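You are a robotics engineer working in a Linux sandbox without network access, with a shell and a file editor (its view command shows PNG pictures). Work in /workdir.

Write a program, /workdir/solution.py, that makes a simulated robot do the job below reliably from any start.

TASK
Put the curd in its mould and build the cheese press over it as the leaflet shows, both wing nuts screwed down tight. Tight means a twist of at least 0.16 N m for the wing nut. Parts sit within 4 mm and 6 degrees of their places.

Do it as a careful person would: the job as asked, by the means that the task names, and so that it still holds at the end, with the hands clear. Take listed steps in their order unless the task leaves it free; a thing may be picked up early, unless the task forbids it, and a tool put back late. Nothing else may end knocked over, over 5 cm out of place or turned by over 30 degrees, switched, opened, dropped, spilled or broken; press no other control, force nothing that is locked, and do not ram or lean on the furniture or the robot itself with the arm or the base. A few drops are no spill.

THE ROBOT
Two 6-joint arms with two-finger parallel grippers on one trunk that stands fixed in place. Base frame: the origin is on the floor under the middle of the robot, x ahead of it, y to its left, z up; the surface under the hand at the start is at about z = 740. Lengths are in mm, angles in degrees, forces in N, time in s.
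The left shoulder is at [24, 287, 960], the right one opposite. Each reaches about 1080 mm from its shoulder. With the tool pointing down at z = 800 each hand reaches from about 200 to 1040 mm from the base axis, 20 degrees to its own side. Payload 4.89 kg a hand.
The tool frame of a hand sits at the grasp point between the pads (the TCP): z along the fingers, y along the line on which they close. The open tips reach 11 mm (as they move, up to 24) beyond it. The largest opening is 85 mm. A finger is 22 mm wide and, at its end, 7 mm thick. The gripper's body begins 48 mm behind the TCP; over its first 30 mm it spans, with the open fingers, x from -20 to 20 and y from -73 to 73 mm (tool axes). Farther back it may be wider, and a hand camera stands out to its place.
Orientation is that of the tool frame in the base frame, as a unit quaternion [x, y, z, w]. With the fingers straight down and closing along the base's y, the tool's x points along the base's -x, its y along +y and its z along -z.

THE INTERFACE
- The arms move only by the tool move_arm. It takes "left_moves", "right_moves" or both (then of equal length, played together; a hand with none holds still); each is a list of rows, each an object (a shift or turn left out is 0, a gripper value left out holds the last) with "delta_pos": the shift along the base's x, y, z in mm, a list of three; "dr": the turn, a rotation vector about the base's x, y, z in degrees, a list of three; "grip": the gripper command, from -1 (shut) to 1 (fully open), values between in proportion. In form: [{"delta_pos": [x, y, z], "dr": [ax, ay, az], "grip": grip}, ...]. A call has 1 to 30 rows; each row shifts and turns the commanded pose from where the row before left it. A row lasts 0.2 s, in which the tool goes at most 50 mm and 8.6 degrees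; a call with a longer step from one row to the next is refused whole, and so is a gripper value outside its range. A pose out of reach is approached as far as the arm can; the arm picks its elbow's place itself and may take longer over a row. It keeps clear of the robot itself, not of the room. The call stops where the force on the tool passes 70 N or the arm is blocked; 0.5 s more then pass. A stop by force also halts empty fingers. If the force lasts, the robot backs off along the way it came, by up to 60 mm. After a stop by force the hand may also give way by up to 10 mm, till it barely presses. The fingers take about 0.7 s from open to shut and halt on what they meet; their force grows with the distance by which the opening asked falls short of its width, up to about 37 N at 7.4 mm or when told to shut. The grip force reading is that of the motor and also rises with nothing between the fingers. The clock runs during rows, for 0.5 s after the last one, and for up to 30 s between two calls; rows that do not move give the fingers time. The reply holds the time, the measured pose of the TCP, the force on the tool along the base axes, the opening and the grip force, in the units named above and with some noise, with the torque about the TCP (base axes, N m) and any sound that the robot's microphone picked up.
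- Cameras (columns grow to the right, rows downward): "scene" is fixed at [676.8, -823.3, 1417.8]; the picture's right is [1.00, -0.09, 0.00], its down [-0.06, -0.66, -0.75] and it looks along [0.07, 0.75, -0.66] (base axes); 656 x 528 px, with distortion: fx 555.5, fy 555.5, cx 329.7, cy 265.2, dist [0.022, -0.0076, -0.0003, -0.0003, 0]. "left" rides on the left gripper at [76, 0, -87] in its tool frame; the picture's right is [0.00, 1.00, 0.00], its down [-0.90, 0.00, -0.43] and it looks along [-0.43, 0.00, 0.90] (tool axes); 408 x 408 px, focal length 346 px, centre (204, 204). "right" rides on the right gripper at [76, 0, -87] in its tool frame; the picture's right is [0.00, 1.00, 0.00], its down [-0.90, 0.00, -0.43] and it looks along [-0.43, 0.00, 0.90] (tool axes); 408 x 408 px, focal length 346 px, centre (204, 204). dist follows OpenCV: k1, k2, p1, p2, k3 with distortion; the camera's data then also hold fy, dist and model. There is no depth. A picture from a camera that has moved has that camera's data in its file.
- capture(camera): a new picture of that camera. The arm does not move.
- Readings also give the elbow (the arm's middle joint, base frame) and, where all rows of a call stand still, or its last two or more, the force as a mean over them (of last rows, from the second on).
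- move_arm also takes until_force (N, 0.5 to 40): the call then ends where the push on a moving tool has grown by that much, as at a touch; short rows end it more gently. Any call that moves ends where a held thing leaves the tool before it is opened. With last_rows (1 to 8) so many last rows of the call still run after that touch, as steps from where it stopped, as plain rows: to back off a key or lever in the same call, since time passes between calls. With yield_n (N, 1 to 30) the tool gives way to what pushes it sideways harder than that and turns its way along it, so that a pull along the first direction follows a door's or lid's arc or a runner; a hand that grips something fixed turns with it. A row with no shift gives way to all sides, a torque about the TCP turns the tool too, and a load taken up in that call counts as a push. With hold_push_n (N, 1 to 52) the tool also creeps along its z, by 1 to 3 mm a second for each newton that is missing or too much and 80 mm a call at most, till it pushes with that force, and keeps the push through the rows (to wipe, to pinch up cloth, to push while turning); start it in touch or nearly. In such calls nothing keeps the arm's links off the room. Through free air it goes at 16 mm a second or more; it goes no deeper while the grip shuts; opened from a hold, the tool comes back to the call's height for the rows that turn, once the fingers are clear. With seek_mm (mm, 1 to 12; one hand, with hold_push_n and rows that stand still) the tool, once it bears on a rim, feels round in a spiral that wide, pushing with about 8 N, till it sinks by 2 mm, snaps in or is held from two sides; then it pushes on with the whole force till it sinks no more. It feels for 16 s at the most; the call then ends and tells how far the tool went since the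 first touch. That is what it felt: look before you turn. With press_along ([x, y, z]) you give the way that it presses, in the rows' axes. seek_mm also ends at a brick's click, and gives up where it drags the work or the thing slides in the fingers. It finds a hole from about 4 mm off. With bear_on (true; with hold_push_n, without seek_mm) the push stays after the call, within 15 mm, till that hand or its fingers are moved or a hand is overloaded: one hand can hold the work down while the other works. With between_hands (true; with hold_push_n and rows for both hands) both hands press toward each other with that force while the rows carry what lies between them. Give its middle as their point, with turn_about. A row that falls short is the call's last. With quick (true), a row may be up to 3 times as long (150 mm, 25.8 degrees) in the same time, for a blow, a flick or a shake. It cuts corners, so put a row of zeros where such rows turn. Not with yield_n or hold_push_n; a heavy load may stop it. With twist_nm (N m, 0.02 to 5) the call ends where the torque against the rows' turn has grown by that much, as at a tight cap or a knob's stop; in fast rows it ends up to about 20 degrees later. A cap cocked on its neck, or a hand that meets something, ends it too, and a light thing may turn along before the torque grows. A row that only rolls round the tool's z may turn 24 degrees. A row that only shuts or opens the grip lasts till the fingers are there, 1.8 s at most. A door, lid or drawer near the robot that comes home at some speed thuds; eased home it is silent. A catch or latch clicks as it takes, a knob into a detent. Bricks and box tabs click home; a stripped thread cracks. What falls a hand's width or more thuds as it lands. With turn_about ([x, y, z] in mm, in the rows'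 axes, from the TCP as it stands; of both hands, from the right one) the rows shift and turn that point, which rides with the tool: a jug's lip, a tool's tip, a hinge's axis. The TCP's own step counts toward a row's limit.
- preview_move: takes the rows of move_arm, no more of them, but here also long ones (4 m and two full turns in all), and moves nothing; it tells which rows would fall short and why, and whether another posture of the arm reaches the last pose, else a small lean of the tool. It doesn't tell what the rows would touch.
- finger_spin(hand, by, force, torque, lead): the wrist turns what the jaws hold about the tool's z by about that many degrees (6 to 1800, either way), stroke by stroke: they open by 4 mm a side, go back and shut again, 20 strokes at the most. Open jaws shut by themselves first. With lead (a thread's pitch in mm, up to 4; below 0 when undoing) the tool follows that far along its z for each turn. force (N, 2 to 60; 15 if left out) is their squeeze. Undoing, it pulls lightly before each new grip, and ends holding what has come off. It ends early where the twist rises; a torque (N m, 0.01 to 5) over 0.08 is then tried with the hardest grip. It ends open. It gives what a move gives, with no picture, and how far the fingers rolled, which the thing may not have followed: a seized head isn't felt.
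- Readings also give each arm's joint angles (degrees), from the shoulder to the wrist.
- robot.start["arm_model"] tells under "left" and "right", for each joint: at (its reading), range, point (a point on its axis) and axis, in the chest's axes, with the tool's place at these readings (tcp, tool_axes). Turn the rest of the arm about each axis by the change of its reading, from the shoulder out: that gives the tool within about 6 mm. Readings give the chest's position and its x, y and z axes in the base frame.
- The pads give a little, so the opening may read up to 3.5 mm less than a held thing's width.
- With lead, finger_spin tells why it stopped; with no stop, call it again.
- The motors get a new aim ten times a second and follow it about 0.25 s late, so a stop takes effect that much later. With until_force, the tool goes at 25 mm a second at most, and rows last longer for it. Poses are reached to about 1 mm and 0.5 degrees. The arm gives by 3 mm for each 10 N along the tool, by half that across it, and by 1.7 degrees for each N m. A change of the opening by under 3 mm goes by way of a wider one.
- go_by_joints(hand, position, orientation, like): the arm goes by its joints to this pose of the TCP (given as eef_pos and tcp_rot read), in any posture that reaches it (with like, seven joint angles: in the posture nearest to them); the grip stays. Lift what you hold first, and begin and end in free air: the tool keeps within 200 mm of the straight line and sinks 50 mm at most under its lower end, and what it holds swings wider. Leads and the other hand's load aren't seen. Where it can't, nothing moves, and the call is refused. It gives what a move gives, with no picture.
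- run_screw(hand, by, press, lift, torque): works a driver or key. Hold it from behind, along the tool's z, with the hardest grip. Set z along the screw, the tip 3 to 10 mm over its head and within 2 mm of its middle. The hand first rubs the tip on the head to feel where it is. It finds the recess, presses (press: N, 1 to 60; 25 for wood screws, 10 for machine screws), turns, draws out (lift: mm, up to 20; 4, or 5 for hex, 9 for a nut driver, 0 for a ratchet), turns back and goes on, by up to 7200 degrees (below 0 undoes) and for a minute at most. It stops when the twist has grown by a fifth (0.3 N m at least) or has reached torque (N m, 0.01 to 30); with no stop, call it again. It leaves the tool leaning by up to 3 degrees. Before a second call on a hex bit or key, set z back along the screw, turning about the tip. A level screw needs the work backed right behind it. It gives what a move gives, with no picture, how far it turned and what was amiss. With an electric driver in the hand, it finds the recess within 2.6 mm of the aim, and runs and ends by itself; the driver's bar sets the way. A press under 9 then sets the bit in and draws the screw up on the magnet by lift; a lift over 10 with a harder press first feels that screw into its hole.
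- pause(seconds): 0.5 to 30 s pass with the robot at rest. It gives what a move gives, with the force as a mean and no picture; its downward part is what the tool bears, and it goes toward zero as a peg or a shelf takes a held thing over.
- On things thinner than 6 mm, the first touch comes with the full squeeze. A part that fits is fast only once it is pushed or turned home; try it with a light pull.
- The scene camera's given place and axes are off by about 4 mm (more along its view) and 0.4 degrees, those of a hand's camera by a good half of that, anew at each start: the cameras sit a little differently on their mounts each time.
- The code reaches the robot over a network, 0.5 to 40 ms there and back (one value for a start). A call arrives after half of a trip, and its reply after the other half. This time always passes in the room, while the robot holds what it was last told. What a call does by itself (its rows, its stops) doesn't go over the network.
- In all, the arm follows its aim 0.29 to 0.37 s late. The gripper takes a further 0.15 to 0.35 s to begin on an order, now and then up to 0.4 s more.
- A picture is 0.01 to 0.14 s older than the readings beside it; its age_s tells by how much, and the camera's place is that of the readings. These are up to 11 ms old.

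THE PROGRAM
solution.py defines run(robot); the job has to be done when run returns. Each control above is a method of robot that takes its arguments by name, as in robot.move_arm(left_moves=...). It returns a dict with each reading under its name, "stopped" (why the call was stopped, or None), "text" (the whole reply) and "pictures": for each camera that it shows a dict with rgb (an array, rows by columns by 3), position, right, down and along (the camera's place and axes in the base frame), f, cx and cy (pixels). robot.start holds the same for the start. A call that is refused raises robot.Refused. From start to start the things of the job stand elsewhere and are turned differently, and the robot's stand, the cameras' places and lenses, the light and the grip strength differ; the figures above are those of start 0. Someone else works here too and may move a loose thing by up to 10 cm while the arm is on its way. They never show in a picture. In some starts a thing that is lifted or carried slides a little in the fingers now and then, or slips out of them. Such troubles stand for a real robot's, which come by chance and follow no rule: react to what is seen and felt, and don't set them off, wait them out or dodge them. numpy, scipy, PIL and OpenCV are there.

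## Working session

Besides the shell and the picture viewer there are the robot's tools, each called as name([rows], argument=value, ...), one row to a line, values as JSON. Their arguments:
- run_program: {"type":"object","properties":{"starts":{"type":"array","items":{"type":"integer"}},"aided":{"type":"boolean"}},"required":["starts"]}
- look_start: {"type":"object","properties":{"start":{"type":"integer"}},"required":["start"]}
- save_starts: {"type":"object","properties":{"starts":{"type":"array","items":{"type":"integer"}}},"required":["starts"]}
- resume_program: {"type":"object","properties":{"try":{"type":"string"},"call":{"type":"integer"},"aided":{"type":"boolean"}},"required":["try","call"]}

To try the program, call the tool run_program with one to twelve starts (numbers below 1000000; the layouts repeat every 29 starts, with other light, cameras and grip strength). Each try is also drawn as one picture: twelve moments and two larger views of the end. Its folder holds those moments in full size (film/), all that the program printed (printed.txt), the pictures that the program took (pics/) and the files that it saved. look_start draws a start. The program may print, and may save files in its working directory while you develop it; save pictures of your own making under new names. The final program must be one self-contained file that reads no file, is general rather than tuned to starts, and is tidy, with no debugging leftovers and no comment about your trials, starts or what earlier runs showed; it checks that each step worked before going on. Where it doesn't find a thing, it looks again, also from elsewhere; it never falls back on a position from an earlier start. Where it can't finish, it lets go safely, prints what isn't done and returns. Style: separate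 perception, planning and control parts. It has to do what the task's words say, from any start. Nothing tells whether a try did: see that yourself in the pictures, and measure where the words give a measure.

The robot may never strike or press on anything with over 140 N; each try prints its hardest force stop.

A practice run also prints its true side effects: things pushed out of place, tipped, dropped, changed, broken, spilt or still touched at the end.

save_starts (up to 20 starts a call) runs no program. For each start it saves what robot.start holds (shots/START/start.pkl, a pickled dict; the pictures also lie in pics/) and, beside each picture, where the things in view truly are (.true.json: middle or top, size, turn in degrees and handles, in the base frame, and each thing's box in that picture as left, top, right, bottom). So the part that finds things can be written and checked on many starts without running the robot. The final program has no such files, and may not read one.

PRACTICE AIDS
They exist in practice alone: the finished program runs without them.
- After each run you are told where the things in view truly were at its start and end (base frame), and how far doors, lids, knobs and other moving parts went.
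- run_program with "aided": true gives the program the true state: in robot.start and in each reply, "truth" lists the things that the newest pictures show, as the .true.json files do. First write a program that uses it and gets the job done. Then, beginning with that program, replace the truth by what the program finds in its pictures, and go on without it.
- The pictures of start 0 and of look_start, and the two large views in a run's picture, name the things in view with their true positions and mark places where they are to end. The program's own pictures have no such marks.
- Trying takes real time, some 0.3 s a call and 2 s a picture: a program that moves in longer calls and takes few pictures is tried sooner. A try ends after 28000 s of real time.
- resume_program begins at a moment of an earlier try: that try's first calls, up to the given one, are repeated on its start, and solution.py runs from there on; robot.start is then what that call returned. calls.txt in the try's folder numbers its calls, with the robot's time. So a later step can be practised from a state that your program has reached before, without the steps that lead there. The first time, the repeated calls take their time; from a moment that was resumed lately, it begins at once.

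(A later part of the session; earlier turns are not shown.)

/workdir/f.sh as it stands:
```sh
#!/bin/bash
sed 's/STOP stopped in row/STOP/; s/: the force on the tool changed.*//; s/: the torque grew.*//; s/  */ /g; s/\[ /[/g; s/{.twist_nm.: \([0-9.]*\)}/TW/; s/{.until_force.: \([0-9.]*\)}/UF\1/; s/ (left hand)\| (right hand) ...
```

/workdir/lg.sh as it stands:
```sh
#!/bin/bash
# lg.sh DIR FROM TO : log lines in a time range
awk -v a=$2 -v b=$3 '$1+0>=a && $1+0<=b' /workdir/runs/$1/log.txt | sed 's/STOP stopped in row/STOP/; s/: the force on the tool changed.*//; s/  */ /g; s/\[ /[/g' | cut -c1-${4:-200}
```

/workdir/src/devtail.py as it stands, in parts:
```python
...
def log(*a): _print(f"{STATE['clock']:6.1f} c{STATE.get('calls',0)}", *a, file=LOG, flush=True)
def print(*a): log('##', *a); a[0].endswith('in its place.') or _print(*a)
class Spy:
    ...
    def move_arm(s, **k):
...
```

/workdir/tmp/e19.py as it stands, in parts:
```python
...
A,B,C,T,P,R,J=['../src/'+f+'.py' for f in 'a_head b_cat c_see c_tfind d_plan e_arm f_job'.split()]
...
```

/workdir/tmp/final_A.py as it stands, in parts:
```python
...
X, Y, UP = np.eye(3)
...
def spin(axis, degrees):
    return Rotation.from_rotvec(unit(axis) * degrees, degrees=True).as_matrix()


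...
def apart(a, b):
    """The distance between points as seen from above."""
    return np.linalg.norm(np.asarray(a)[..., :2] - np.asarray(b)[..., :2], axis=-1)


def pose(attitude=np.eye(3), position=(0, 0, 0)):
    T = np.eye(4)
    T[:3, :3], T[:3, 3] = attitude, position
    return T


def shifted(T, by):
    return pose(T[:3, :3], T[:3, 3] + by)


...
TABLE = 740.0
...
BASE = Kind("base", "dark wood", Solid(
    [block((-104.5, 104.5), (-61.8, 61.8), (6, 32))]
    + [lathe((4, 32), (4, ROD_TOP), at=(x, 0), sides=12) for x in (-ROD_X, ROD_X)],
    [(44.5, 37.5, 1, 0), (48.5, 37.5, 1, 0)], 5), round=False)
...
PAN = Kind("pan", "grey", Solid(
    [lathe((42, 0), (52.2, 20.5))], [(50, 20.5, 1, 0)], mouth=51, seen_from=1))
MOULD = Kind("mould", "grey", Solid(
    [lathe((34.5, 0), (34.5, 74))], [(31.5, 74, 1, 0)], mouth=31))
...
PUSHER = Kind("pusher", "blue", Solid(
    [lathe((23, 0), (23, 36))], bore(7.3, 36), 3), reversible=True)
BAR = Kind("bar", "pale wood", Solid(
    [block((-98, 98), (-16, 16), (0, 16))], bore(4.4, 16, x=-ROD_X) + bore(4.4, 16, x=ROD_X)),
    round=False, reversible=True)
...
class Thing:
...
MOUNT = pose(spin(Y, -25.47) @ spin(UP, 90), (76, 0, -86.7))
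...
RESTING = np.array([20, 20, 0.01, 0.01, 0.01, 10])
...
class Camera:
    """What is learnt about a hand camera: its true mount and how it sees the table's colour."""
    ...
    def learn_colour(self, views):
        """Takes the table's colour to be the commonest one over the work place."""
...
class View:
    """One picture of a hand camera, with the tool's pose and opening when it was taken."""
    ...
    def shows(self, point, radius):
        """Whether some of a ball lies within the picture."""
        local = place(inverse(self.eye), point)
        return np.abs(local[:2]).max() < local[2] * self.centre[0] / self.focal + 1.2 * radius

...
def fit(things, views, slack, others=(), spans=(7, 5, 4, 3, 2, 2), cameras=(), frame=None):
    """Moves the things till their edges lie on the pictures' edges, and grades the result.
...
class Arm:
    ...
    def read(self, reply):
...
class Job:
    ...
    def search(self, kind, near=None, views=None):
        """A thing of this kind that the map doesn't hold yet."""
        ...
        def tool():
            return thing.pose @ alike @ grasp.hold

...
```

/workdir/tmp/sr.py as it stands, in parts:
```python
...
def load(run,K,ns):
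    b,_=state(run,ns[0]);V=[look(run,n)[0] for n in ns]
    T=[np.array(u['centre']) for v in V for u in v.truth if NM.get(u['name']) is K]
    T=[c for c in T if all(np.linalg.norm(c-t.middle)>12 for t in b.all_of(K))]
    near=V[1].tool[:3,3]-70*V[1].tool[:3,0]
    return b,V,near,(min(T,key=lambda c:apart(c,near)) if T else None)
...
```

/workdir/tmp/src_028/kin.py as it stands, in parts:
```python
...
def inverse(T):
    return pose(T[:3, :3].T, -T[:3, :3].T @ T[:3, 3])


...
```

```bash
cd /workdir; ./lg.sh 031_start5023 190 380 | ./f.sh 190 | grep -v "^.\{0,14\} *[lr] n[0-9]* d\[ *-\?0\.[0-9]* *-\?0\.[0-9]* *-\?0\.[0-9]*\] a0\.[0-9] *-> .* w2[67]" | head -120
```

```text
 195.0 c86 r n19 d[-168.8 246.5 174.5] a0.6 -> [773.4 -121.1 995.1] F[-0.3 0.2 0.1] M[0.02, -0.02, 0.0] w27.3 g0.1 
 196.1 c88 look v027 [773.5 -121.3 995. ] F[-0.7 0.5 -0.5] M[-0.03, -0.01, 0.01]
 196.1 c88 refit base q0.88 [811. -53.1 852.5] z740.0 tilt0.0 yaw60.8 | err[0. -0.1 2.5] foot740.0 tilt0 yaw-119.0
 199.8 c90 r n11 d[-0.1 0.3 -42.8] a0.4 UF5 -> [773.7 -120. 952.8] F[0.4 0.6 0.5] M[0.02, 0.05, -0.01] w27.3 g0.1 
 200.9 c92 look v028 [773.7 -119.8 952.5] F[0.9 0.2 0.5] M[0.02, 0.01, -0.02]
 200.9 c92 refit base q0.86 [811.2 -53.4 852.5] z740.0 tilt0.0 yaw60.7 | err[0.2 -0.4 2.5] foot740.0 tilt0 yaw-119.0
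 201.8 c93 r n1 d[-0.3 -0.2 -2.1] a0.3 -> [773.6 -119.9 950.4] F[0.1 0.2 0.4] M[-0.03, 0.01, 0.05] w27.3 g0.1 
 204.0 c94 r n6 d[0. 0. 0.] -> [773.6 -120. 950.5] F[0.1 -1. 0.1] M[0.0, -0.04, -0.01] w7.3 g23.9 
 206.2 c95 r n8 d[-30. 0.1 0. ] UF25 -> [744.7 -121.4 951.5] F[2.5 -0.5 0.5] M[-0.06, -0.18, 0.01] w6.9 g23.9 
 207.1 c96 r n1 d[-0.8 1. -0.7] a0.3 -> [742.2 -120.9 950.5] F[-2.2 -2.6 0.7] M[-0.14, 0.02, -0.03] w6.9 g24.2 
 207.9 c97 r n1 d[1. 0.7 0. ] a0.4 -> [742.2 -120.5 950.8] F[-3.8 -6.2 2.5] M[-0.14, 0.12, -0.02] w6.9 g24.0 
 208.8 c98 r n1 d[1. 0.4 -0.2] a0.2 -> [742.8 -119.9 951.6] F[-4.1 -4.8 2.8] M[-0.13, 0.13, -0.03] w6.9 g23.6 
 209.7 c99 r n1 d[0.5 -0. -0.8] a0.2 -> [743.3 -120.7 950.7] F[-6.3 -5.5 5.5] M[-0.03, 0.28, -0.05] w6.9 g23.7 
 210.5 c100 r n1 d[0.2 0.5 -0.1] a0.2 -> [743.4 -120.4 950.8] F[-6.2 -6.6 5.6] M[-0.19, 0.2, 0.0] w6.9 g23.9 
 212.6 c101 r n1 d[0. 0. 0.] -> [743.3 -120.8 950.4] F[0. -0.4 0. ] M[0.0, 0.0, 0.02] w27.3 g0.1 
 214.1 c102 r n4 d[-0. 0.1 45. ] -> [744.6 -117.6 993.2] F[0. 0.2 0.4] M[-0.02, 0.01, 0.0] w27.3 g0.1 
 218.3 c103 r n15 d[-22.3 102.9 36.8] a86.3 -> [722.8 -14.4 1030.2] F[0.3 0.6 -0.4] M[0.02, -0.01, -0.03] w85.3 g0.2 
 219.3 c105 look v029 [722.8 -14.5 1030.3] F[-1.2 -0.6 0.2] M[-0.01, -0.01, 0.03]
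 222.4 c106 r n12 d[-4.2 -70.1 -0.3] a60.0 -> [718.7 -84.8 1029.5] F[-0.4 0. 0.4] M[0.0, 0.0, 0.0] w85.3 g0.1 
 223.4 c108 look v030 [718.7 -84.8 1029.4] F[-0.4 0. 0. ] M[-0.03, -0.01, 0.02]
 226.5 c109 r n12 d[58.6 -37.9 0.6] a59.9 -> [777.1 -122.5 1030.5] F[-0.1 0.3 0.3] M[-0.02, 0.04, 0.03] w85.3 g0.2 
 227.6 c111 look v031 [777.2 -122.5 1030.5] F[0. 0.3 0.2] M[0.01, -0.01, 0.02]
 227.6 c111 relocate 1.8s base q0.79 [799.5 -67.8 852.5] z740.0 tilt0.0 yaw43.7 | err[-0.5 0.2 2.5] foot740.0 tilt0 yaw-136.0
 227.6 c111 > bring_base_within_reach
 227.6 c111 > lay_out curd 
 227.6 c111 > pinch curd w57/76 lean0
 236.3 c112 r n14 d[-140. -25.5 -193. ] a67.3 -> [636. -146.8 837.6] F[-0.6 0.1 0.1] M[-0.02, -0.03, 0.02] w76.2 g0.1 
 237.4 c114 look v032 [636.1 -146.8 837.7] F[0. 0.2 -0.3] M[-0.01, 0.0, 0.0]
 237.4 c114 refit curd q0.74 [637.8 -147.5 767. ] z740.0 tilt0.0 yaw-10.4 | err[0.8 0.5 0. ] foot740.0 tilt0 yaw-85.0
 238.3 c115 r n1 d[0.8 -0.8 -0.2] a0.1 -> [637. -147.4 837.7] F[0.6 -0.7 0.1] M[0.01, 0.0, -0.03] w76.2 g0.1 
 241.1 c116 r n11 d[0.2 -0.6 -43.2] a0.1 UF5 -> [637.6 -149.4 794.3] F[0.5 0.6 0. ] M[-0.01, 0.01, 0.03] w76.2 g0.0 
 242.2 c118 look v033 [637.5 -149.4 794.3] F[-1.5 0.2 -0.2] M[0.01, 0.01, 0.0]
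 242.2 c118 refit curd q0.89 [637.7 -147.8 767. ] z740.0 tilt0.0 yaw-10.4 | err[0.7 0.2 0. ] foot740.0 tilt0 yaw-85.0
 243.1 c119 r n1 d[-0.2 1. -1.8] a0.1 -> [637.9 -148.6 792.8] F[-1. 0.3 -0.5] M[-0.05, 0.04, -0.03] w76.2 g0.0 
 243.9 c120 r n1 d[-0.5 0.5 -0.7] a0.1 -> [636.7 -148.1 792.6] F[0. 0.2 -0.6] M[0.0, 0.02, -0.01] w76.2 g0.0 
 246.4 c121 r n7 d[0. 0. 0.] -> [637. -148. 792.3] F[0.6 0.1 0.8] M[0.02, 0.0, 0.02] w56.5 g23.3 
 247.8 c122 r n4 d[0. 0. 15.] UF9.0 -> [636.8 -148.2 806.7] F[0.3 -1.4 -1.3] M[-0.01, 0.0, 0.02] w56.5 g22.7 
 247.8 c122 > set_down 
 252.9 c123 r n22 d[219.7 -439.6 15.9] a40.1 -> [856.9 -587.8 822.4] F[0.8 -0.3 -1.1] M[0.0, 0.01, 0.01] w56.5 g22.6 
 253.9 c125 look v034 [856.7 -587.8 822.2] F[0.6 -0.7 -1. ] M[0.0, 0.0, -0.02]
 253.9 c125 refit_held curd q0.88 [857.2 -588.2 797.2] z770.2 tilt0.4 yaw-20.5 | err[0.2 -0.2 0.2] foot770.0 tilt1 yaw-126.0
 254.9 c126 r n1 d[-0.2 -0. -3.6] a0.3 -> [855.9 -587.5 819. ] F[0.4 0.8 -1.8] M[0.0, 0.0, 0.01] w56.5 g23.3 
 257.3 c127 r n8 d[0. 0. -30.] UF3.0 -> [856.5 -588.3 792.5] F[0.1 -0.5 -0.7] M[0.04, 0.03, -0.04] w56.5 g23.2 STOP 8
 260.2 c129 r n1 d[0. 0. 0.] -> [856.5 -588.3 792.5] F[-0.8 0. -0.1] M[0.0, -0.03, 0.02] w76.3 g0.1 
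 261.7 c130 r n4 d[-0.1 -0.2 45. ] -> [855.8 -588.2 837.2] F[-0.6 -0.3 0.1] M[-0.02, 0.0, -0.01] w76.3 g0.0 
 261.7 c130 > inspect curd
 266.8 c131 r n20 d[2. -4.2 11.6] a120.5 -> [857.4 -593.5 848.8] F[-0.1 -0.2 0.8] M[0.01, -0.04, 0.0] w84.8 g0.1 
 267.8 c133 look v035 [857.4 -593.5 848.7] F[1.2 0.8 -0.1] M[0.01, 0.0, 0.02]
 272.3 c134 r n19 d[-4.1 6.5 0.1] a119.8 -> [853.2 -587.4 849.2] F[0.7 -0.2 0.1] M[0.01, 0.0, 0.01] w84.8 g0.2 
 273.4 c136 look v036 [853.2 -587.4 849.1] F[0.2 -0.2 0.3] M[0.03, 0.0, 0.03]
 278.1 c137 r n20 d[7. 1.6 -0.3] a120.1 -> [859.6 -585.5 849.3] F[-0.6 0.3 0.6] M[0.01, 0.0, 0.02] w84.8 g0.1 
 279.1 c139 look v037 [859.6 -585.6 848.9] F[-0.1 0. 0.6] M[0.02, -0.01, -0.02]
 279.1 c139 recognise 1.3s curd q0.77 [856.9 -588.6 767.5] z740.5 tilt0.0 yaw-20.5 | err[-0.1 0.4 0.5] foot740.0 tilt0 yaw-126.0
 279.1 c139 > bring_base_within_reach
 279.1 c139 > slide base 
 279.1 c139 > pinch base w8/27 lean0
 286.8 c140 r n24 d[-115.8 464.5 146.3] a3.8 -> [744.9 -121.7 994.6] F[1.4 0.1 -0.5] M[0.04, 0.01, -0.03] w26.7 g0.0 
 287.8 c142 look v038 [744.9 -122. 994.8] F[0.3 -0.2 0.3] M[0.03, 0.0, -0.03]
 287.8 c142 refit base q0.89 [799.2 -67.8 852.5] z740.0 tilt0.0 yaw43.8 | err[-0.8 0.2 2.5] foot740.0 tilt0 yaw-136.0
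 291.6 c144 r n11 d[-0.2 0.3 -42.6] a0.1 UF5 -> [743.1 -121. 952.1] F[0.5 -0.4 -0.3] M[-0.01, 0.01, -0.01] w26.7 g0.1 
 292.6 c146 look v039 [743.1 -121.1 952.2] F[0. -0.8 0.7] M[-0.03, 0.02, 0.0]
 292.6 c146 refit base q0.87 [799.3 -67.6 852.5] z740.0 tilt0.0 yaw43.7 | err[-0.7 0.4 2.5] foot740.0 tilt0 yaw-136.0
 293.6 c147 r n1 d[0.5 0. -1.9] a0.1 -> [744.4 -120.6 950.3] F[-1.3 -0.1 0.6] M[0.0, -0.01, 0.02] w26.7 g0.1 
 302.1 c150 r n6 d[0. 0. 0.] -> [743.9 -121.2 949.2] F[-1.3 0.8 0.1] M[-0.02, 0.02, 0.01] w7.6 g3.5 
 305.6 c152 r n1 d[0. 0. 0.] -> [744. -121.2 949.2] F[-0.2 -0.1 0. ] M[-0.01, -0.01, -0.02] w27.6 g0.0 
 307.0 c153 r n4 d[0.2 0.1 45. ] -> [744.3 -120.9 994.1] F[0.3 0.3 -0.8] M[0.0, 0.02, 0.0] w27.6 g0.0 
 307.0 c153 ## The base did not sit right in the fingers.
 311.8 c154 r n17 d[-2.5 92.7 35.9] a101.9 -> [741. -28.5 1029.8] F[0. -0.8 0.5] M[0.01, -0.01, -0.03] w85.3 g0.0 
 312.9 c156 look v040 [741. -28.6 1029.9] F[0.1 -0.2 -0.1] M[0.03, 0.03, 0.05]
 316.0 c157 r n12 d[-4.7 -69.3 0.1] a59.5 -> [736.9 -98.2 1030.1] F[-0.4 -0.1 0.4] M[-0.01, 0.0, -0.01] w85.3 g0.1 
 317.0 c159 look v041 [736.9 -98.2 1030.1] F[0.5 1.2 0. ] M[0.0, 0.01, 0.01]
 320.1 c160 r n12 d[57. -39.4 -0.1] a60.4 -> [793.6 -137.5 1029.5] F[0. -0.5 0.8] M[0.0, 0.0, -0.01] w85.3 g0.0 
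 321.1 c162 look v042 [793.5 -137.5 1029.6] F[0.8 0. 0.3] M[0.02, 0.03, 0.03]
 321.1 c162 relocate 1.9s base q0.78 [799.3 -68.1 852.5] z740.0 tilt0.0 yaw43.7 | err[-0.7 -0.1 2.5] foot740.0 tilt0 yaw-136.0
 321.1 c162 > bring_base_within_reach
 321.1 c162 > slide base 
 321.1 c162 > pinch base w8/27 lean0
 330.8 c163 r n30 d[-27.9 9. -34.5] a124.2 -> [765.9 -128.8 995.7] F[1. -1.4 0.6] M[0.01, 0.0, 0.03] w26.5 g0.1 
 336.2 c164 r n24 d[-21.9 7.1 0. ] a97.6 -> [744. -122.5 995.3] F[-0.3 0. 0.5] M[0.03, -0.03, -0.03] w26.5 g0.0 
 337.3 c166 look v043 [744. -122.5 995.3] F[-0.3 0.1 1.1] M[0.01, -0.01, 0.0]
 337.3 c166 refit base q0.90 [799.6 -68.2 852.5] z740.0 tilt0.0 yaw43.7 | err[-0.4 -0.2 2.5] foot740.0 tilt0 yaw-136.0
 341.0 c168 r n11 d[0.4 -0.3 -43.3] a0.2 UF5 -> [743.2 -121.8 952.5] F[0.7 0.3 0. ] M[-0.01, -0.02, -0.03] w26.5 g0.0 
 342.1 c170 look v044 [743.3 -121.8 952.6] F[0.2 -0.9 0. ] M[0.0, 0.0, 0.01]
 342.1 c170 refit base q0.83 [799.5 -68.3 852.5] z740.0 tilt0.0 yaw43.8 | err[-0.5 -0.3 2.5] foot740.0 tilt0 yaw-136.0
 343.0 c171 r n1 d[0.3 0.3 -2.2] a0.2 -> [743.6 -121.7 950.3] F[-0.6 -0.2 -0.7] M[-0.02, -0.01, -0.01] w26.5 g0.0 
 352.0 c172 r n6 d[0. 0. 0.] -> [743.7 -121.7 950.1] F[0.2 -0.9 0.2] M[0.0, -0.01, 0.01] w7.6 g3.2 
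 355.3 c174 r n1 d[0. 0. 0.] -> [743.7 -121.7 950.1] F[0.2 -0.5 -0.4] M[-0.01, 0.01, -0.02] w28.0 g0.1 
 356.7 c175 r n4 d[0.4 0.2 45. ] -> [743.6 -121.6 994.6] F[-0.3 1.3 0.9] M[0.0, -0.01, -0.04] w28.0 g0.1 
 356.7 c175 ## The base did not sit right in the fingers.
 361.4 c176 r n17 d[-1.9 93.2 35.4] a101.7 -> [742.8 -27.7 1030.8] F[0.2 0. 0.6] M[0.02, 0.01, 0.02] w85.1 g0.0 
 362.4 c178 look v045 [742.8 -27.7 1030.9] F[0. -0.2 -0.4] M[-0.03, 0.0, -0.03]
 365.5 c179 r n12 d[-6.7 -70.5 -0.9] a60.1 -> [736.8 -98.3 1030. ] F[0.1 -0.1 0.4] M[-0.01, -0.02, 0.03] w85.1 g0.0 
 366.5 c181 look v046 [736.8 -98.2 1029.9] F[-0.8 0.6 -0.1] M[0.01, 0.01, -0.03]
 369.6 c182 r n12 d[57. -39.7 0.1] a60.4 -> [792.5 -138.2 1029.7] F[-0.6 -0.2 -0.7] M[0.0, -0.01, 0.01] w85.1 g0.1 
 370.7 c184 look v047 [792.5 -138.1 1029.8] F[-0.5 0.9 0. ] M[-0.01, -0.03, -0.01]
 370.7 c184 relocate 1.9s base q0.78 [799.6 -68. 852.5] z740.0 tilt0.0 yaw43.7 | err[-0.4 -0. 2.5] foot740.0 tilt0 yaw-136.0
 370.7 c184 > bring_base_within_reach
 370.7 c184 > slide base 
 370.7 c184 ## The job has to stop: the base is out of reach.
 370.7 c184 > finish
 377.8 c185 r n22 d[-342.5 -341.9 40.2] a85.8 -> [452.1 -479.5 1069.5] F[-0.7 -0.1 -0.3] M[0.0, 0.0, 0.01] w85.1 g0.0 
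 377.8 c185 ## Not done: fitting a pan, fitting a mould, fitting a curd, fitting a follower, fitting a pusher, fitting a bar, fitting a spring, fitting a spring, fitting a bar, fitting a was
```

```bash
cd /workdir && ./lg.sh 031_start5023 293 306 | cut -c1-260; sed -n 146,153p runs/031_start5023/calls.txt; echo; grep -h -A12 "> pinch base" runs/0[12]*_start*/log.txt runs/031*/log.txt | grep " n6 d\[0. 0. 0.\]" | awk '{print $1,$2,$(NF-1),$NF}' | tr '\n' ';' | cut -c1-2500
```

```text
 293.6 c147 r n1 d[0.5 0. -1.9] a0.1 -> [744.4 -120.6 950.3] F[-1.3 -0.1 0.6] M[0.0, -0.01, 0.02] w26.7 g0.1 
 294.4 c148 r n1 d[-0.4 -0.3 -0.6] a0.2 -> [743. -121.1 950.1] F[0.4 0.1 -0.6] M[0.03, 0.02, 0.02] w26.7 g0.0 
 295.2 c149 r n1 d[0.5 0. -0.5] a0.4 -> [744.1 -121.5 949.3] F[-0.4 -0.7 -0.2] M[-0.01, -0.02, 0.01] w26.7 g0.1 
 302.1 c150 r n6 d[0. 0. 0.] a0.0 -> [743.9 -121.2 949.2] F[-1.3 0.8 0.1] M[-0.02, 0.02, 0.01] w7.6 g3.5 
 305.6 c152 r n1 d[0. 0. 0.] a0.0 -> [744. -121.2 949.2] F[-0.2 -0.1 0. ] M[-0.01, -0.01, -0.02] w27.6 g0.0 
146 292.7 s capture
147 293.6 s move_arm
148 294.4 s move_arm
149 295.2 s move_arm
150 302.1 s move_arm
151 304.1 s pause
152 305.6 s move_arm
153 307.0 s move_arm

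222.3 c99 w7.7 g3.3;311.1 c150 w7.6 g24.9;365.7 c181 w7.4 g24.7;214.6 c95 w7.5 g4.7;262.3 c118 w7.5 g39.9;251.8 c121 w7.7 g34.9;204.9 c97 w7.7 g43.4;268.6 c125 w7.6 g23.7;214.6 c96 w7.7 g39.8;258.6 c119 w7.7 g39.9;371.7 c176 w7.6 g40.0;204.0 c94 w7.3 g23.9;302.1 c150 w7.6 g3.5;352.0 c172 w7.6 g3.2;
```

```bash
cd /workdir && cat > tmp/cl.py <<'E'
import glob,re,collections
rows=[]
for f in sorted(glob.glob('/workdir/runs/0[123]*_start*/log.txt')):
    L=open(f).read().split('\n'); kind=None; prev=None
    for l in L:
        m=re.search(r'> pinch (.*?) w(\d+)/(\d+)',l)
        if m: kind=m.group(1); w=int(m.group(2))
        m=re.match(r'\s*([\d.]+) c(\d+)\s+[lr] n(\d+) d\[(.*?)\] a([\d.]+).* w([\d.]+) g([\d.]+)',l)
        if m:
            t,n,op,g=float(m.group(1)),int(m.group(3)),float(m.group(6)),float(m.group(7))
            if kind and m.group(4).split()==['0.','0.','0.'] and n>=2 and prev and op<prev[1]-3:
                rows.append((f.split('/')[-2],t,kind,w,n,round(t-prev[0],1),prev[1],op,g)); kind=None
            prev=(t,op)
print(len(rows))
for r in rows:
    if r[5]>5 or (r[8]<12 and r[7]>1.5): print(r)
print('base:',[(r[6],r[5],r[7],r[8]) for r in rows if r[2]=='base'])
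E
python3 tmp/cl.py | cut -c1-2500 | tail -60
```

```text
956
('024_start202', 1176.5, 'washer', 25, 5, 6.9, 34.8, 0.1, 17.0)
('024_start207', 224.3, 'pan', 4, 6, 7.0, 23.1, 3.8, 7.3)
('024_start207', 337.3, 'pan', 4, 6, 7.0, 23.4, 4.2, 6.3)
('025_start209', 222.3, 'base', 8, 6, 6.8, 27.0, 7.7, 3.3)
('025_start210', 214.6, 'base', 8, 6, 6.7, 26.9, 7.5, 4.7)
('028_start233', 344.3, 'follower', 14, 7, 9.0, 32.5, 14.0, 23.9)
('031_start5023', 302.1, 'base', 8, 6, 6.9, 26.7, 7.6, 3.5)
('031_start5023', 352.0, 'base', 8, 6, 9.0, 26.5, 7.6, 3.2)
base: [(27.1, 2.5, 7.5, 28.0), (27.0, 6.8, 7.7, 3.3), (27.4, 3.2, 7.5, 25.2), (27.3, 2.2, 7.6, 24.9), (27.1, 2.2, 7.4, 24.7), (26.9, 3.0, 7.6, 25.0), (26.9, 6.7, 7.5, 4.7), (27.6, 2.2, 7.5, 39.9), (27.4, 2.1, 7.5, 43.8), (26.7, 2.3, 7.7, 35.0), (26.9, 2.3, 7.7, 34.9), (27.1, 3.9, 7.7, 43.4), (27.6, 2.2, 7.6, 23.7), (26.6, 2.5, 7.6, 43.7), (27.0, 2.9, 7.7, 39.8), (27.4, 2.2, 7.7, 39.9), (27.2, 2.8, 7.6, 40.0), (27.3, 2.2, 7.3, 23.9), (26.7, 6.9, 7.6, 3.5), (26.5, 9.0, 7.6, 3.2)]
```

```bash
cd /workdir && cat > solution.py <<'E'
import numpy as np
def g(o): return {"grip": 2*o/85-1}
def run(robot):
    t=[robot.start['clock']]
    def go(rows,show=True,tag=''):
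        r=robot.move_arm(right_moves=rows); d=r['clock']-t[0]; t[0]=r['clock']
        if show: print(tag,f"{d:.1f}s w{r['right_opening']} g{r['right_grasp_force']}",r['stopped'] or '',end=' | ')
        return r
    told=False
    for k,last in enumerate([6.7,6.5,6.7,6.5,6.3,6.0,5.6,6.9,7.3,8,9,9.4,6.7,6.5,6.6,6.4,6.8,6.2]):
        r=go([g(last+4*i) for i in range(4,-1,-1)]+[g(0)],tag=f'last{last}')
        if r['right_grasp_force']<12:
            if not told: print('\nTEXT',r['text'][-500:]); told=True
            r=go([g(0)],tag='again')
            if r['right_grasp_force']<12: r=go([g(3),g(0)],tag='via3')
            if r['right_grasp_force']<12: r=go([g(12),g(0)],tag='via12')
        print(); go([g(27)],False); go([{}],False)
E
cat > tmp/mo.py <<'E'
import sys,glob,re,json,cv2,numpy as np
exec(open('/workdir/tmp/final_A.py').read())
np.set_printoptions(precision=1,suppress=True)
run,bx,by,byaw=sys.argv[1],*map(float,sys.argv[2:5]); lo,hi=map(int,sys.argv[5:7])
cams={s:Camera() for s in('left','right')}
def view(p):
    j=json.load(open(p[:-4]+'.json')); side=re.search(r'_(\w+)\.png',p.split('/')[-1]).group(1)
    eye=pose(np.array([j['right'],j['down'],j['along']]).T,j['position'])
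    pic=dict(rgb=cv2.imread(p)[:,:,::-1],f=j['f'],cx=j['cx'],cy=j['cy'])
    return View(pic,cams[side],eye@inverse(MOUNT),70)
ps=[p for p in sorted(glob.glob(f'/workdir/runs/{run}/pics/*.png')) if 'scene' not in p]
num=lambda p:int(p.split('/')[-1][:3])
for s in cams: cams[s].learn_colour([view(p) for p in ps if s in p and 0<num(p)<35])
for p in ps:
    if not lo<=num(p)<=hi: continue
    v=view(p); b=Thing(BASE,pose(spin(UP,byaw),(bx,by,TABLE)))
    if not v.shows(b.middle,10) or apart(v.tool[:3,3],b.middle)>120: continue
    m=Thing(MOULD,pose(position=(bx,by,TABLE+38))); pn=Thing(PAN,pose(position=(bx,by,TABLE+34)))
    fit([b],[v],RESTING,[m,pn],spans=(10,7,5,3,2,2)); m.pose[:2,3]=pn.pose[:2,3]=b.pose[:2,3]
    fit([m],[v],RESTING,[b],spans=(8,6,4,3,2,2)); fit([pn],[v],RESTING,[b,m],spans=(6,4,3,2,2))
    print(p.split('/')[-1],v.tool[:3,3],'base',b.pose[:2,3],f'{b.quality:.2f}','pan',(pn.pose-b.pose)[:2,3],f'{pn.quality:.2f}','mould',(m.pose-b.pose)[:2,3],f'{m.quality:.2f}')
E
export OMP_NUM_THREADS=1 OPENBLAS_NUM_THREADS=1; cat runs/030_start5021/pics/167_left.json | cut -c1-400; python3 tmp/mo.py 030_start5021 728 45 -86 120 480
```

```text
{"position": [661.7, 78.0, 966.9], "right": [0.4307, 0.9025, -0.0015], "down": [0.8144, -0.388, 0.4316], "along": [0.3889, -0.1871, -0.9021], "f": 345.9, "cx": 204.0, "cy": 204.0, "age_s": 0.094}
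127_left.png [770.9  83.2 831.6] base [729.6  45.7] 0.53 pan [0.7 0.9] 0.35 mould [ 0.  -1.2] 0.26
139_left.png [781.3  97.4 844.7] base [729.4  45.4] 0.60 pan [ 1.2 -0.5] 0.76 mould [1.6 3. ] 0.42
154_left.png [731.5  46.9 879.8] base [730.1  45.5] 0.82 pan [ 1.  -0.9] 0.84 mould [0.1 1.4] 0.23
167_left.png [730.4  45.1 880.3] base [730.   45.5] 0.87 pan [ 1.  -0.8] 0.88 mould [0.4 0.1] 0.75
183_left.png [731.5  44.3 929. ] base [729.9  45.2] 0.77 pan [ 1.1 -0.9] 0.93 mould [ 0.4 -0.1] 0.58
202_left.png [729.   45.8 918.8] base [730.1  45.5] 0.84 pan [ 1.1 -0.9] 0.91 mould [-0.5 -0.8] 0.72
218_left.png [727.8  46.8 918.7] base [729.6  45.5] 0.75 pan [ 1.2 -0.7] 0.93 mould [-0.1 -0.9] 0.55
232_left.png [729.9  46.3 918.7] base [729.9  45.4] 0.79 pan [ 1.1 -0.8] 0.92 mould [-0.4 -0.7] 0.69
247_left.png [729.8  45.3 927.2] base [729.7  45.1] 0.78 pan [ 1.1 -1. ] 0.93 mould [-0.3 -0.9] 0.61
264_left.png [728.1  47.3 924.3] base [730.   45.4] 0.81 pan [ 1.1 -1. ] 0.93 mould [-0.4 -0.9] 0.57
282_right.png [ 727.4   35.1 1007.4] base [728.6  45. ] 0.30 pan [-0.2 -1.6] 0.06 mould [ 2.1 -0.9] 0.00
294_right.png [730.1  38.1 945. ] base [728.1  45. ] 0.28 pan [ 0.4 -1.2] 0.46 mould [-0.9 -2. ] 0.11
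298_right.png [ 728.8   37.7 1007.9] base [728.6  44.5] 0.34 pan [-0.5 -0.2] 0.03 mould [2.6 0.5] 0.00
314_right.png [727.4  37.9 953.4] base [727.8  44.6] 0.29 pan [ 0.8 -0.8] 0.55 mould [-0.6 -1.7] 0.31
331_left.png [ 733.5  -31.6 1011.9] base [730.3  44.3] 0.51 pan [ 1.1 -0.5] 0.75 mould [-0.4 -0.1] 0.38
345_left.png [734.5 -30.3 951.4] base [730.3  44.8] 0.49 pan [ 1.  -0.4] 0.78 mould [-0.6 -0.2] 0.44
349_left.png [ 734.4  -32.1 1013.3] base [730.6  44.5] 0.53 pan [ 1.1 -0.4] 0.74 mould [-0.3 -0. ] 0.39
364_left.png [733.6 -30.9 974.6] base [730.2  44.8] 0.54 pan [ 1.1 -0.7] 0.77 mould [-0.3 -0.5] 0.41
378_left.png [ 723.3  122.  1019.5] base [730.   45.3] 0.58 pan [ 1.  -1.2] 0.72 mould [-0.5 -1.5] 0.36
392_left.png [722.2 122.6 980.5] base [730.   45.6] 0.60 pan [ 1. -1.] 0.71 mould [-0.4 -1.4] 0.46
438_right.png [ 728.3   38.5 1006.6] base [728.6  44.7] 0.33 pan [-0.1 -0.9] 0.04 mould [ 2.5 -0.7] 0.00
456_right.png [729.8  39.7 995. ] base [728.3  44.6] 0.41 pan [ 0.5 -1. ] 0.56 mould [-1.  -2.2] 0.23
468_right.png [ 732.7  -32.8 1004.6] base [727.4  44.5] 0.46 pan [ 1.  -1.1] 0.62 mould [-0.9 -0.8] 0.41
```

resume_program(try="031_start5023", call=149)

```text
start 5023: the program ran to its end; ended at 389 s after 56 calls; force stops 0; side effects: none; picture: runs/032_start5023/film.png
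truly, at the start (base frame, mm): press base middle [811.0, -53.0, 850.0], turned -119.0 degrees; cheese mould middle [631.0, 119.0, 777.0], turned 129.0 degrees; wrapped curd middle [637.0, -148.0, 767.0], turned -85.0 degrees; follower disc middle [734.0, 199.0, 756.0], turned 162.0 degrees; blue pusher middle [857.0, 388.0, 758.0], turned 158.0 degrees; press bar middle [880.0, -323.0, 748.0], turned 124.0 degrees; press spring middle [676.0, 32.0, 754.0], turned 85.0 degrees; thick washer middle [701.0, -307.0, 760.0], turned -88.0 degrees; press bar middle [763.0, -507.0, 748.0], turned 32.0 degrees; press spring middle [646.0, -242.0, 754.0], turned -14.0 degrees; thick washer middle [753.0, -305.0, 760.0], turned -88.0 degrees; wing nut middle [880.0, -342.0, 767.0], turned 83.0 degrees; wing nut middle [945.0, -365.0, 751.0], turned 144.0 degrees; peg board middle [727.0, -306.0, 752.0], turned -88.0 degrees; curd saucer middle [870.0, 160.0, 748.0], turned -90.0 degrees
truly, at the end (base frame, mm): press base middle [800.0, -68.0, 850.0], turned -136.0 degrees; whey pan middle [733.0, 431.0, 751.0], turned -30.0 degrees; cheese mould middle [631.0, 119.0, 777.0], turned 129.0 degrees; wrapped curd middle [857.0, -589.0, 767.0], turned -126.0 degrees; follower disc middle [734.0, 199.0, 756.0], turned 162.0 degrees; blue pusher middle [857.0, 388.0, 758.0], turned 158.0 degrees; press bar middle [880.0, -323.0, 748.0], turned 124.0 degrees; press spring middle [676.0, 32.0, 754.0], turned 85.0 degrees; thick washer middle [701.0, -307.0, 760.0], turned -88.0 degrees; press bar middle [763.0, -507.0, 748.0], turned 32.0 degrees; press spring middle [646.0, -242.0, 754.0], turned -14.0 degrees; thick washer middle [753.0, -305.0, 760.0], turned -88.0 degrees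; wing nut middle [880.0, -342.0, 767.0], turned 83.0 degrees; wing nut middle [945.0, -365.0, 751.0], turned 144.0 degrees; peg board middle [727.0, -306.0, 752.0], turned -88.0 degrees; curd saucer middle [870.0, 160.0, 748.0], turned -90.0 degrees
last6.7 6.9s w7.5 g3.6  | 
TEXT 1369.1]
right_eef_pos: [744.0, -121.1, 949.1]
right_tcp_rot: [0.928, 0.372, -0.002, 0.0]
right_wrist_force: [-2.2, 1.0, 0.5]
right_mean force: [-0.98, 0.62, 0.06]
right_moment: [0.01, 0.02, 0.03]
right_opening: 7.5
right_grasp_force: 3.6
right_joint angles: [13.3, 37.3, 0.0, 68.4, 105.6, 90.0, 149.6]
right_elbow: [310.9, -351.9, 1295.9]
right joints allow a turn about the tool's z of: [20.0, -320.0]
chest position: [0.1, 0.1, 960.0]
chest axes: [[1.0, 0.0, 0.0], [0.0, 1.0, 0.0], [0.0, 0.0, 1.0]]
again 0.9s w7.5 g3.7  | via3 2.0s w7.5 g23.8  | 
last6.5 2.6s w7.5 g24.4  | 
last6.7 2.6s w7.4 g24.1  | 
last6.5 2.2s w7.5 g24.2  | 
last6.3 2.6s w7.8 g23.9  | 
last6.0 3.7s w7.4 g19.6  | 
last5.6 2.5s w7.6 g23.9  | 
last6.9 2.2s w7.4 g23.8  | 
last7.3 2.2s w7.7 g23.3  | 
last8 2.8s w7.4 g24.2  | 
last9 2.4s w7.6 g23.8  | 
last9.4 2.4s w7.5 g24.1  | 
last6.7 2.6s w7.5 g23.8  | 
last6.5 2.5s w7.9 g23.8  | 
last6.6 2.5s w7.8 g23.7  | 
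last6.4 3.5s w7.6 g19.4  | 
last6.8 2.5s w7.5 g23.9  | 
last6.2 3.8s w7.6 g19.9  |
```

```bash
cd /workdir && export OMP_NUM_THREADS=1 OPENBLAS_NUM_THREADS=1; python3 tmp/mo.py 030_start5021 728 45 -86 469 800; echo; python3 tmp/mo.py 029_start5007 647 30 12 130 900 | awk 'NR%2==0' | cut -c1-150
```

```text
485_right.png [ 734.5  -32.8 1015.3] base [727.5  44.4] 0.47 pan [ 0.9 -0.9] 0.60 mould [-0.9 -0.2] 0.38
498_right.png [ 722.5  120.4 1004.9] base [727.3  45.8] 0.42 pan [ 1.  -0.5] 0.72 mould [-0.4 -1. ] 0.33
510_right.png [ 724.   122.2 1014.4] base [727.4  45.9] 0.41 pan [ 1.  -0.9] 0.73 mould [-0.6 -1.3] 0.37
525_left.png [ 734.9  -30.8 1008.3] base [729.2  44.8] 0.33 pan [0.6 2.3] 0.73 mould [-1.1  1.6] 0.51
591_right.png [ 721.8  123.4 1006.7] base [730.   44.8] 0.53 pan [-0.3  0. ] 0.72 mould [-1.5 -0.6] 0.35
648_right.png [ 736.5  -31.9 1025.1] base [727.5  43.5] 0.49 pan [ 0.6 -1.5] 0.62 mould [-0.5 -1. ] 0.27
685_left.png [ 722.8  122.4 1024.8] base [729.9  47.9] 0.62 pan [ 0.  -1.5] 0.34 mould [0.2 0. ] 0.14
721_right.png [ 736.4  -27.1 1021.6] base [727.7  43.5] 0.47 pan [ 0.9 -1.9] 0.52 mould [-1.7 -0.6] 0.27
751_left.png [ 726.1  122.6 1020.1] base [730.3  46.2] 0.43 pan [ 0.5 -1.4] 0.73 mould [ 0.3 -1.8] 0.26
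779_right.png [ 730.8  -32.3 1021.3] base [729.2  43.5] 0.45 pan [-0.1 -2. ] 0.46 mould [-1.1 -1.8] 0.31

161_left.png [646.  104.8 845.2] base [646.6  31.1] 0.32 pan [2.1 0.6] 0.68 mould [-0.4  1.4] 0.22
185_left.png [648.9  29.7 881.7] base [646.8  31.7] 0.76 pan [2.1 0.1] 0.77 mould [ 1.3 -0.7] 0.53
213_left.png [648.5  30.2 917.6] base [646.9  31.7] 0.75 pan [2.1 0.2] 0.77 mould [ 0.7 -1.6] 0.63
239_left.png [647.8  30.5 920.7] base [646.9  31.8] 0.64 pan [2.1 0.2] 0.78 mould [ 0.7 -1.3] 0.61
263_left.png [648.9  29.7 925.2] base [647.1  31.7] 0.70 pan [2.1 0.3] 0.78 mould [ 0.5 -1. ] 0.53
289_right.png [639.1  28.7 952.9] base [646.3  29.5] 0.50 pan [1.1 0.4] 0.64 mould [-0.8 -0.9] 0.30
318_right.png [572.1  14.  978.1] base [646.2  29.2] 0.61 pan [1.5 0.3] 0.73 mould [ 0.7 -1.2] 0.57
366_right.png [723.3  48.  977.4] base [647.2  29.6] 0.64 pan [0.9 0.4] 0.53 mould [-1. -1.] 0.59
428_right.png [639.7  28.  996.9] base [645.8  29.5] 0.55 pan [1.5 0.6] 0.44 mould [-1.  -0.9] 0.20
452_right.png [ 571.9   13.2 1014.3] base [646.5  29.4] 0.49 pan [1.7 0.1] 0.57 mould [ 0.1 -1.3] 0.46
473_right.png [ 723.2   47.4 1014.3] base [647.2  29.4] 0.60 pan [0.8 0.3] 0.30 mould [ 0.1 -0.2] 0.20
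672_right.png [ 721.6   45.7 1007.3] base [649.8  31. ] 0.42 pan [0.8 0.7] 0.55 mould [-1.7 -1.1] 0.54
758_left.png [ 724.4   46.2 1025.3] base [648.   28.1] 0.50 pan [0.5 0.5] 0.70 mould [-1.7 -1.2] 0.40
819_left.png [ 725.1   45.  1022.8] base [649.   28.3] 0.46 pan [0.3 1.5] 0.25 mould [-1.9 -0.6] 0.21
```

```bash
cd /workdir && cat > tmp/q3.py <<'E'
import pickle,glob,sys,re,os
import numpy as np
np.set_printoptions(precision=1,suppress=True,linewidth=200)
out=[]
for d in sorted(sum([glob.glob(f'/workdir/runs/{r}_start*') for r in sys.argv[1:]],[])):
    if not os.path.exists(d+'/log.txt'): continue
    stage=None; seq=[]; L=open(d+'/log.txt').read()
    if 'built and tight' not in L: continue
    count={}
    for l in L.split('\n'):
        m=re.search(r'## The ([\w ]+) is in its place',l)
        if m: count[m.group(1)]=count.get(m.group(1),0)+1; stage=m.group(1)[:4]+str(count[m.group(1)])
        if 'holds against' in l: count['t']=count.get('t',0)+1; stage='T'+str(count['t'])
        m=re.search(r'look v(\d+)',l)
        if m and 'pusher' in count and os.path.exists(f'{d}/v{m.group(1)}.pkl'):
            t=pickle.load(open(f'{d}/v{m.group(1)}.pkl','rb'))['truth']; T={u['name']:u for u in t}
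            if 'press base' in T and 'cheese mould' in T:
                b=T['press base']; a=np.radians(b['yaw']); R=np.array([[np.cos(a),np.sin(a)],[-np.sin(a),np.cos(a)]])
                rel=lambda n:R@(np.array(T[n]['centre'])-b['centre'])[:2] if n in T else np.array([np.nan]*2)
                seq.append((stage,rel('cheese mould'),rel('whey pan'),rel('blue pusher'),T['cheese mould']['tilt']))
    if seq: out.append((os.path.basename(d),seq))
ends=[]
for name,seq in out:
    st={}
    for s in seq: st.setdefault(s[0],[]).append(s[1])
    e=seq[-1][1]; first=np.mean([s[1] for s in seq[:4]],0); ends.append((np.linalg.norm(first),np.linalg.norm(e),*(e-first)))
    if np.linalg.norm(e)>2.3: print(name,' '.join(f'{k}{np.mean(v,0)}' for k,v in st.items()),'pan',seq[0][2],seq[-1][2],'push',seq[0][3],seq[-1][3],'tilt',seq[-1][4])
ends=np.array(ends); print(len(ends),'first',np.sort(ends[:,0])[-12:],'\nend',np.sort(ends[:,1])[-12:],'\nchange along/across std',ends[:,2:].std(0))
E
python3 tmp/q3.py 018 019 020 021 022 023 024 025 026 027 028 031 | cut -c1-420
```

```text
028_start234 push1[0.9 0.7] bar1[1.6 1.2] spri1[1.5 1.1] spri2[0.8 0.6] bar2[1.1 0.6] wash1[2.  0.7] wash2[1.5 1.3] wing1[1.5 1.3] wing2[2.  1.7] T1[2.3 1.9] T2[2.3 1.9] pan [-0.8 -0.6] [0. 0.] push [0.2 1.4] [0.9 2.1] tilt 0
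67 first [1.4 1.4 1.4 1.4 1.4 1.4 1.4 1.4 2.2 2.2 2.2 2.8] 
end [1.4 1.4 1.4 2.  2.2 2.2 2.2 2.2 2.2 2.2 2.2 3. ] 
change along/across std [0.7 0.7]
```

```bash
cd /workdir && export OMP_NUM_THREADS=1 OPENBLAS_NUM_THREADS=1; python3 - <<'E'
s=open('tmp/mo.py').read()
a=s.index("    fit([b],[v],RESTING,[m,pn]")
s=s[:a]+'''    def bars(): return [Thing(BAR,shifted(b.pose,UP*z)) for z,n in((144,282),(188,438)) if num(p)>=n]
    fit([b],[v],RESTING,[m,pn]+bars(),spans=(10,7,5,3,2,2)); m.pose[:2,3]=pn.pose[:2,3]=b.pose[:2,3]
    fit([m],[v],RESTING,[b,pn]+bars(),spans=(8,6,4,3,2,2)); fit([pn],[v],RESTING,[b,m]+bars(),spans=(6,4,3,2,2))
    pu=Thing(PUSHER,shifted(b.pose,UP*108)); fit([pu],[v],RESTING,[b,m]+bars(),spans=(8,6,4,3,2,2))
    print(p.split('/')[-1],v.tool[:3,3],'base',b.pose[:2,3],f'{b.quality:.2f}','pan',(pn.pose-b.pose)[:2,3],f'{pn.quality:.2f}','mould',(m.pose-b.pose)[:2,3],f'{m.quality:.2f}','push',(pu.pose-b.pose)[:2,3],f'{pu.quality:.2f}')
'''
open('tmp/mo2.py','w').write(s)
E
python3 tmp/mo2.py 030_start5021 728 45 -86 260 800 | cut -c1-160; sed -n '640,739p' runs/030_start5021/calls.txt | awk '{printf "%s:%s%s ",$1,$2,substr($4,1,1)}' | cut -c1-1800
```

```text
264_left.png [728.1  47.3 924.3] base [730.   45.4] 0.81 pan [ 1.1 -1. ] 0.93 mould [-0.4 -0.9] 0.57 push [-1.   1.5] 0.91
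282_right.png [ 727.4   35.1 1007.4] base [728.6  44.8] 0.43 pan [-0.2 -1.8] 0.08 mould [ 2.2 -1.5] 0.00 push [ 0.5 -2.7] 0.00
294_right.png [730.1  38.1 945. ] base [728.2  45. ] 0.38 pan [ 0.3 -1. ] 0.62 mould [-1.  -2.4] 0.32 push [-0.4 -1. ] 0.00
298_right.png [ 728.8   37.7 1007.9] base [728.6  44.5] 0.49 pan [-0.4 -1.3] 0.04 mould [ 3.  -0.6] 0.00 push [-0.1  0.5] 0.00
314_right.png [727.4  37.9 953.4] base [727.8  44.4] 0.42 pan [ 0.7 -0.6] 0.71 mould [-0.7 -1.4] 0.69 push [-1.3  0.3] 0.62
331_left.png [ 733.5  -31.6 1011.9] base [730.3  44.3] 0.74 pan [ 1.2 -0.5] 0.94 mould [-0.3 -0.1] 0.76 push [-0.7  2.1] 0.90
345_left.png [734.5 -30.3 951.4] base [730.3  44.8] 0.62 pan [ 1.  -0.5] 0.92 mould [-0.6 -0.2] 0.75 push [-1.  2.] 0.92
349_left.png [ 734.4  -32.1 1013.3] base [730.6  44.5] 0.74 pan [ 1.2 -0.4] 0.94 mould [-0.3 -0. ] 0.76 push [-0.8  2.3] 0.89
364_left.png [733.6 -30.9 974.6] base [730.2  44.8] 0.70 pan [ 1.1 -0.7] 0.93 mould [-0.3 -0.5] 0.72 push [-0.8  1.9] 0.92
378_left.png [ 723.3  122.  1019.5] base [730.   45.2] 0.78 pan [ 1.  -1.1] 0.94 mould [-0.5 -1.5] 0.75 push [-0.8  1.1] 0.87
392_left.png [722.2 122.6 980.5] base [729.9  45.6] 0.71 pan [ 1.1 -1.1] 0.94 mould [-0.4 -1.4] 0.75 push [-0.7  0.9] 0.79
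438_right.png [ 728.3   38.5 1006.6] base [728.5  45. ] 0.54 pan [-0.1 -2. ] 0.07 mould [ 2.7 -0.9] 0.00 push [ 0.6 -0.2] 0.00
456_right.png [729.8  39.7 995. ] base [728.3  44.4] 0.64 pan [ 0.5 -0.6] 0.77 mould [-1.1 -2. ] 0.77 push [ 0.1 -2. ] 0.00
468_right.png [ 732.7  -32.8 1004.6] base [727.4  44.3] 0.63 pan [ 1.  -0.9] 0.88 mould [-0.9 -0.6] 0.75 push [-1.4  0.9] 0.87
485_right.png [ 734.5  -32.8 1015.3] base [727.5  44.3] 0.67 pan [ 0.9 -0.9] 0.88 mould [-0.9 -0.4] 0.74 push [-1.5  1.2] 0.86
498_right.png [ 722.5  120.4 1004.9] base [727.4  45.6] 0.62 pan [ 0.9 -0.3] 0.89 mould [-0.6 -0.7] 0.70 push [-1.5  2.2] 0.85
510_right.png [ 724.   122.2 1014.4] base [727.5  45.7] 0.66 pan [ 0.9 -0.7] 0.92 mould [-0.5 -1.4] 0.68 push [-1.3  1.6] 0.88
525_left.png [ 734.9  -30.8 1008.3] base [729.6  45. ] 0.53 pan [0.2 2.1] 0.93 mould [-1.4  2.1] 0.79 push [-0.9 -0.3] 0.39
591_right.png [ 721.8  123.4 1006.7] base [730.   44.9] 0.81 pan [-0.4 -0.1] 0.86 mould [-1.5 -0.7] 0.76 push [-1.9  1.6] 0.62
648_right.png [ 736.5  -31.9 1025.1] base [727.5  43.4] 0.71 pan [ 0.6 -1.4] 0.88 mould [-0.9 -2.4] 0.64 push [-1.5 -1.3] 0.86
685_left.png [ 722.8  122.4 1024.8] base [729.9  47.7] 0.80 pan [-0.  -1.3] 0.80 mould [-1.8 -3.4] 0.78 push [-2.1 -1.4] 0.83
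721_right.png [ 736.4  -27.1 1021.6] base [727.9  43.5] 0.67 pan [ 0.8 -2.2] 0.90 mould [-1.2 -3.5] 0.71 push [-1.2 -2.7] 0.80
751_left.png [ 726.1  122.6 1020.1] base [730.4  46. ] 0.76 pan [ 0.4 -1.3] 0.94 mould [ 0.9 -2.7] 0.64 push [-1.3 -1.3] 0.89
779_right.png [ 730.8  -32.3 1021.3] base [729.3  43.5] 0.77 pan [-0.3 -2. ] 0.90 mould [-1.3 -3.7] 0.77 push [-2.  -2.6] 0.80
640:1169.4m 641:1170.7m 642:1173.5m 643:1174.4m 644:1175.7m 645:1182.5m 646:1188.2m 647:1189.7m 648:1192.4m 649:1193.3m 650:1194.9m 651:1201.6m 652:1207.3m 653:1208.8m 654:1211.5m 655:1213.2m 656:1220.0m 657:1225.7m 658:1227.2m 659:1228.7m 660:1234.9m 661:1240.2m 662:1241.3p 663:1241.3c 664:1242.3m 665:1243.2m 666:1246.1m 667:1247.1m 668:1248.0m 669:1248.9m 670:1249.8m 671:1251.3m 672:1258.0m 673:1260.6m 674:1262.2m 675:1263.1m 676:1264.0m 677:1265.0m 678:1265.9m 679:1266.8m 680:1267.8p 681:1268.9p 682:1269.9p 683:1270.8m 684:1271.9p 685:1272.9p 686:1273.9p 687:1275.5m 688:1277.0m 689:1282.3m 690:1287.3m 691:1288.3p 692:1288.4c 693:1289.3m 694:1292.3m 695:1293.2m 696:1294.1m 697:1295.0m 698:1296.0m 699:1296.9m 700:1298.4m 701:1304.4m 702:1305.3m 703:1306.2m 704:1307.1m 705:1308.1m 706:1309.0m 707:1309.9m 708:1310.8m 709:1311.7m 710:1312.7m 711:1313.6m 712:1314.6p 713:1315.7p 714:1316.7p 715:1318.2m 716:1319.7m 717:1324.5m 718:1329.8m 719:1330.9p 720:1330.9c 721:1331.9m 722:1332.8m 723:1335.8m 724:1336.7m 725:1337.6m 726:1338.5m 727:1339.4m 728:1340.3m 729:1341.9m 730:1344.5m 731:1345.5m 732:1346.4m 733:1347.3m 734:1348.3p 735:1349.4p 736:1350.4p 737:1352.4m 738:1353.9m 739:1359.2m 
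```

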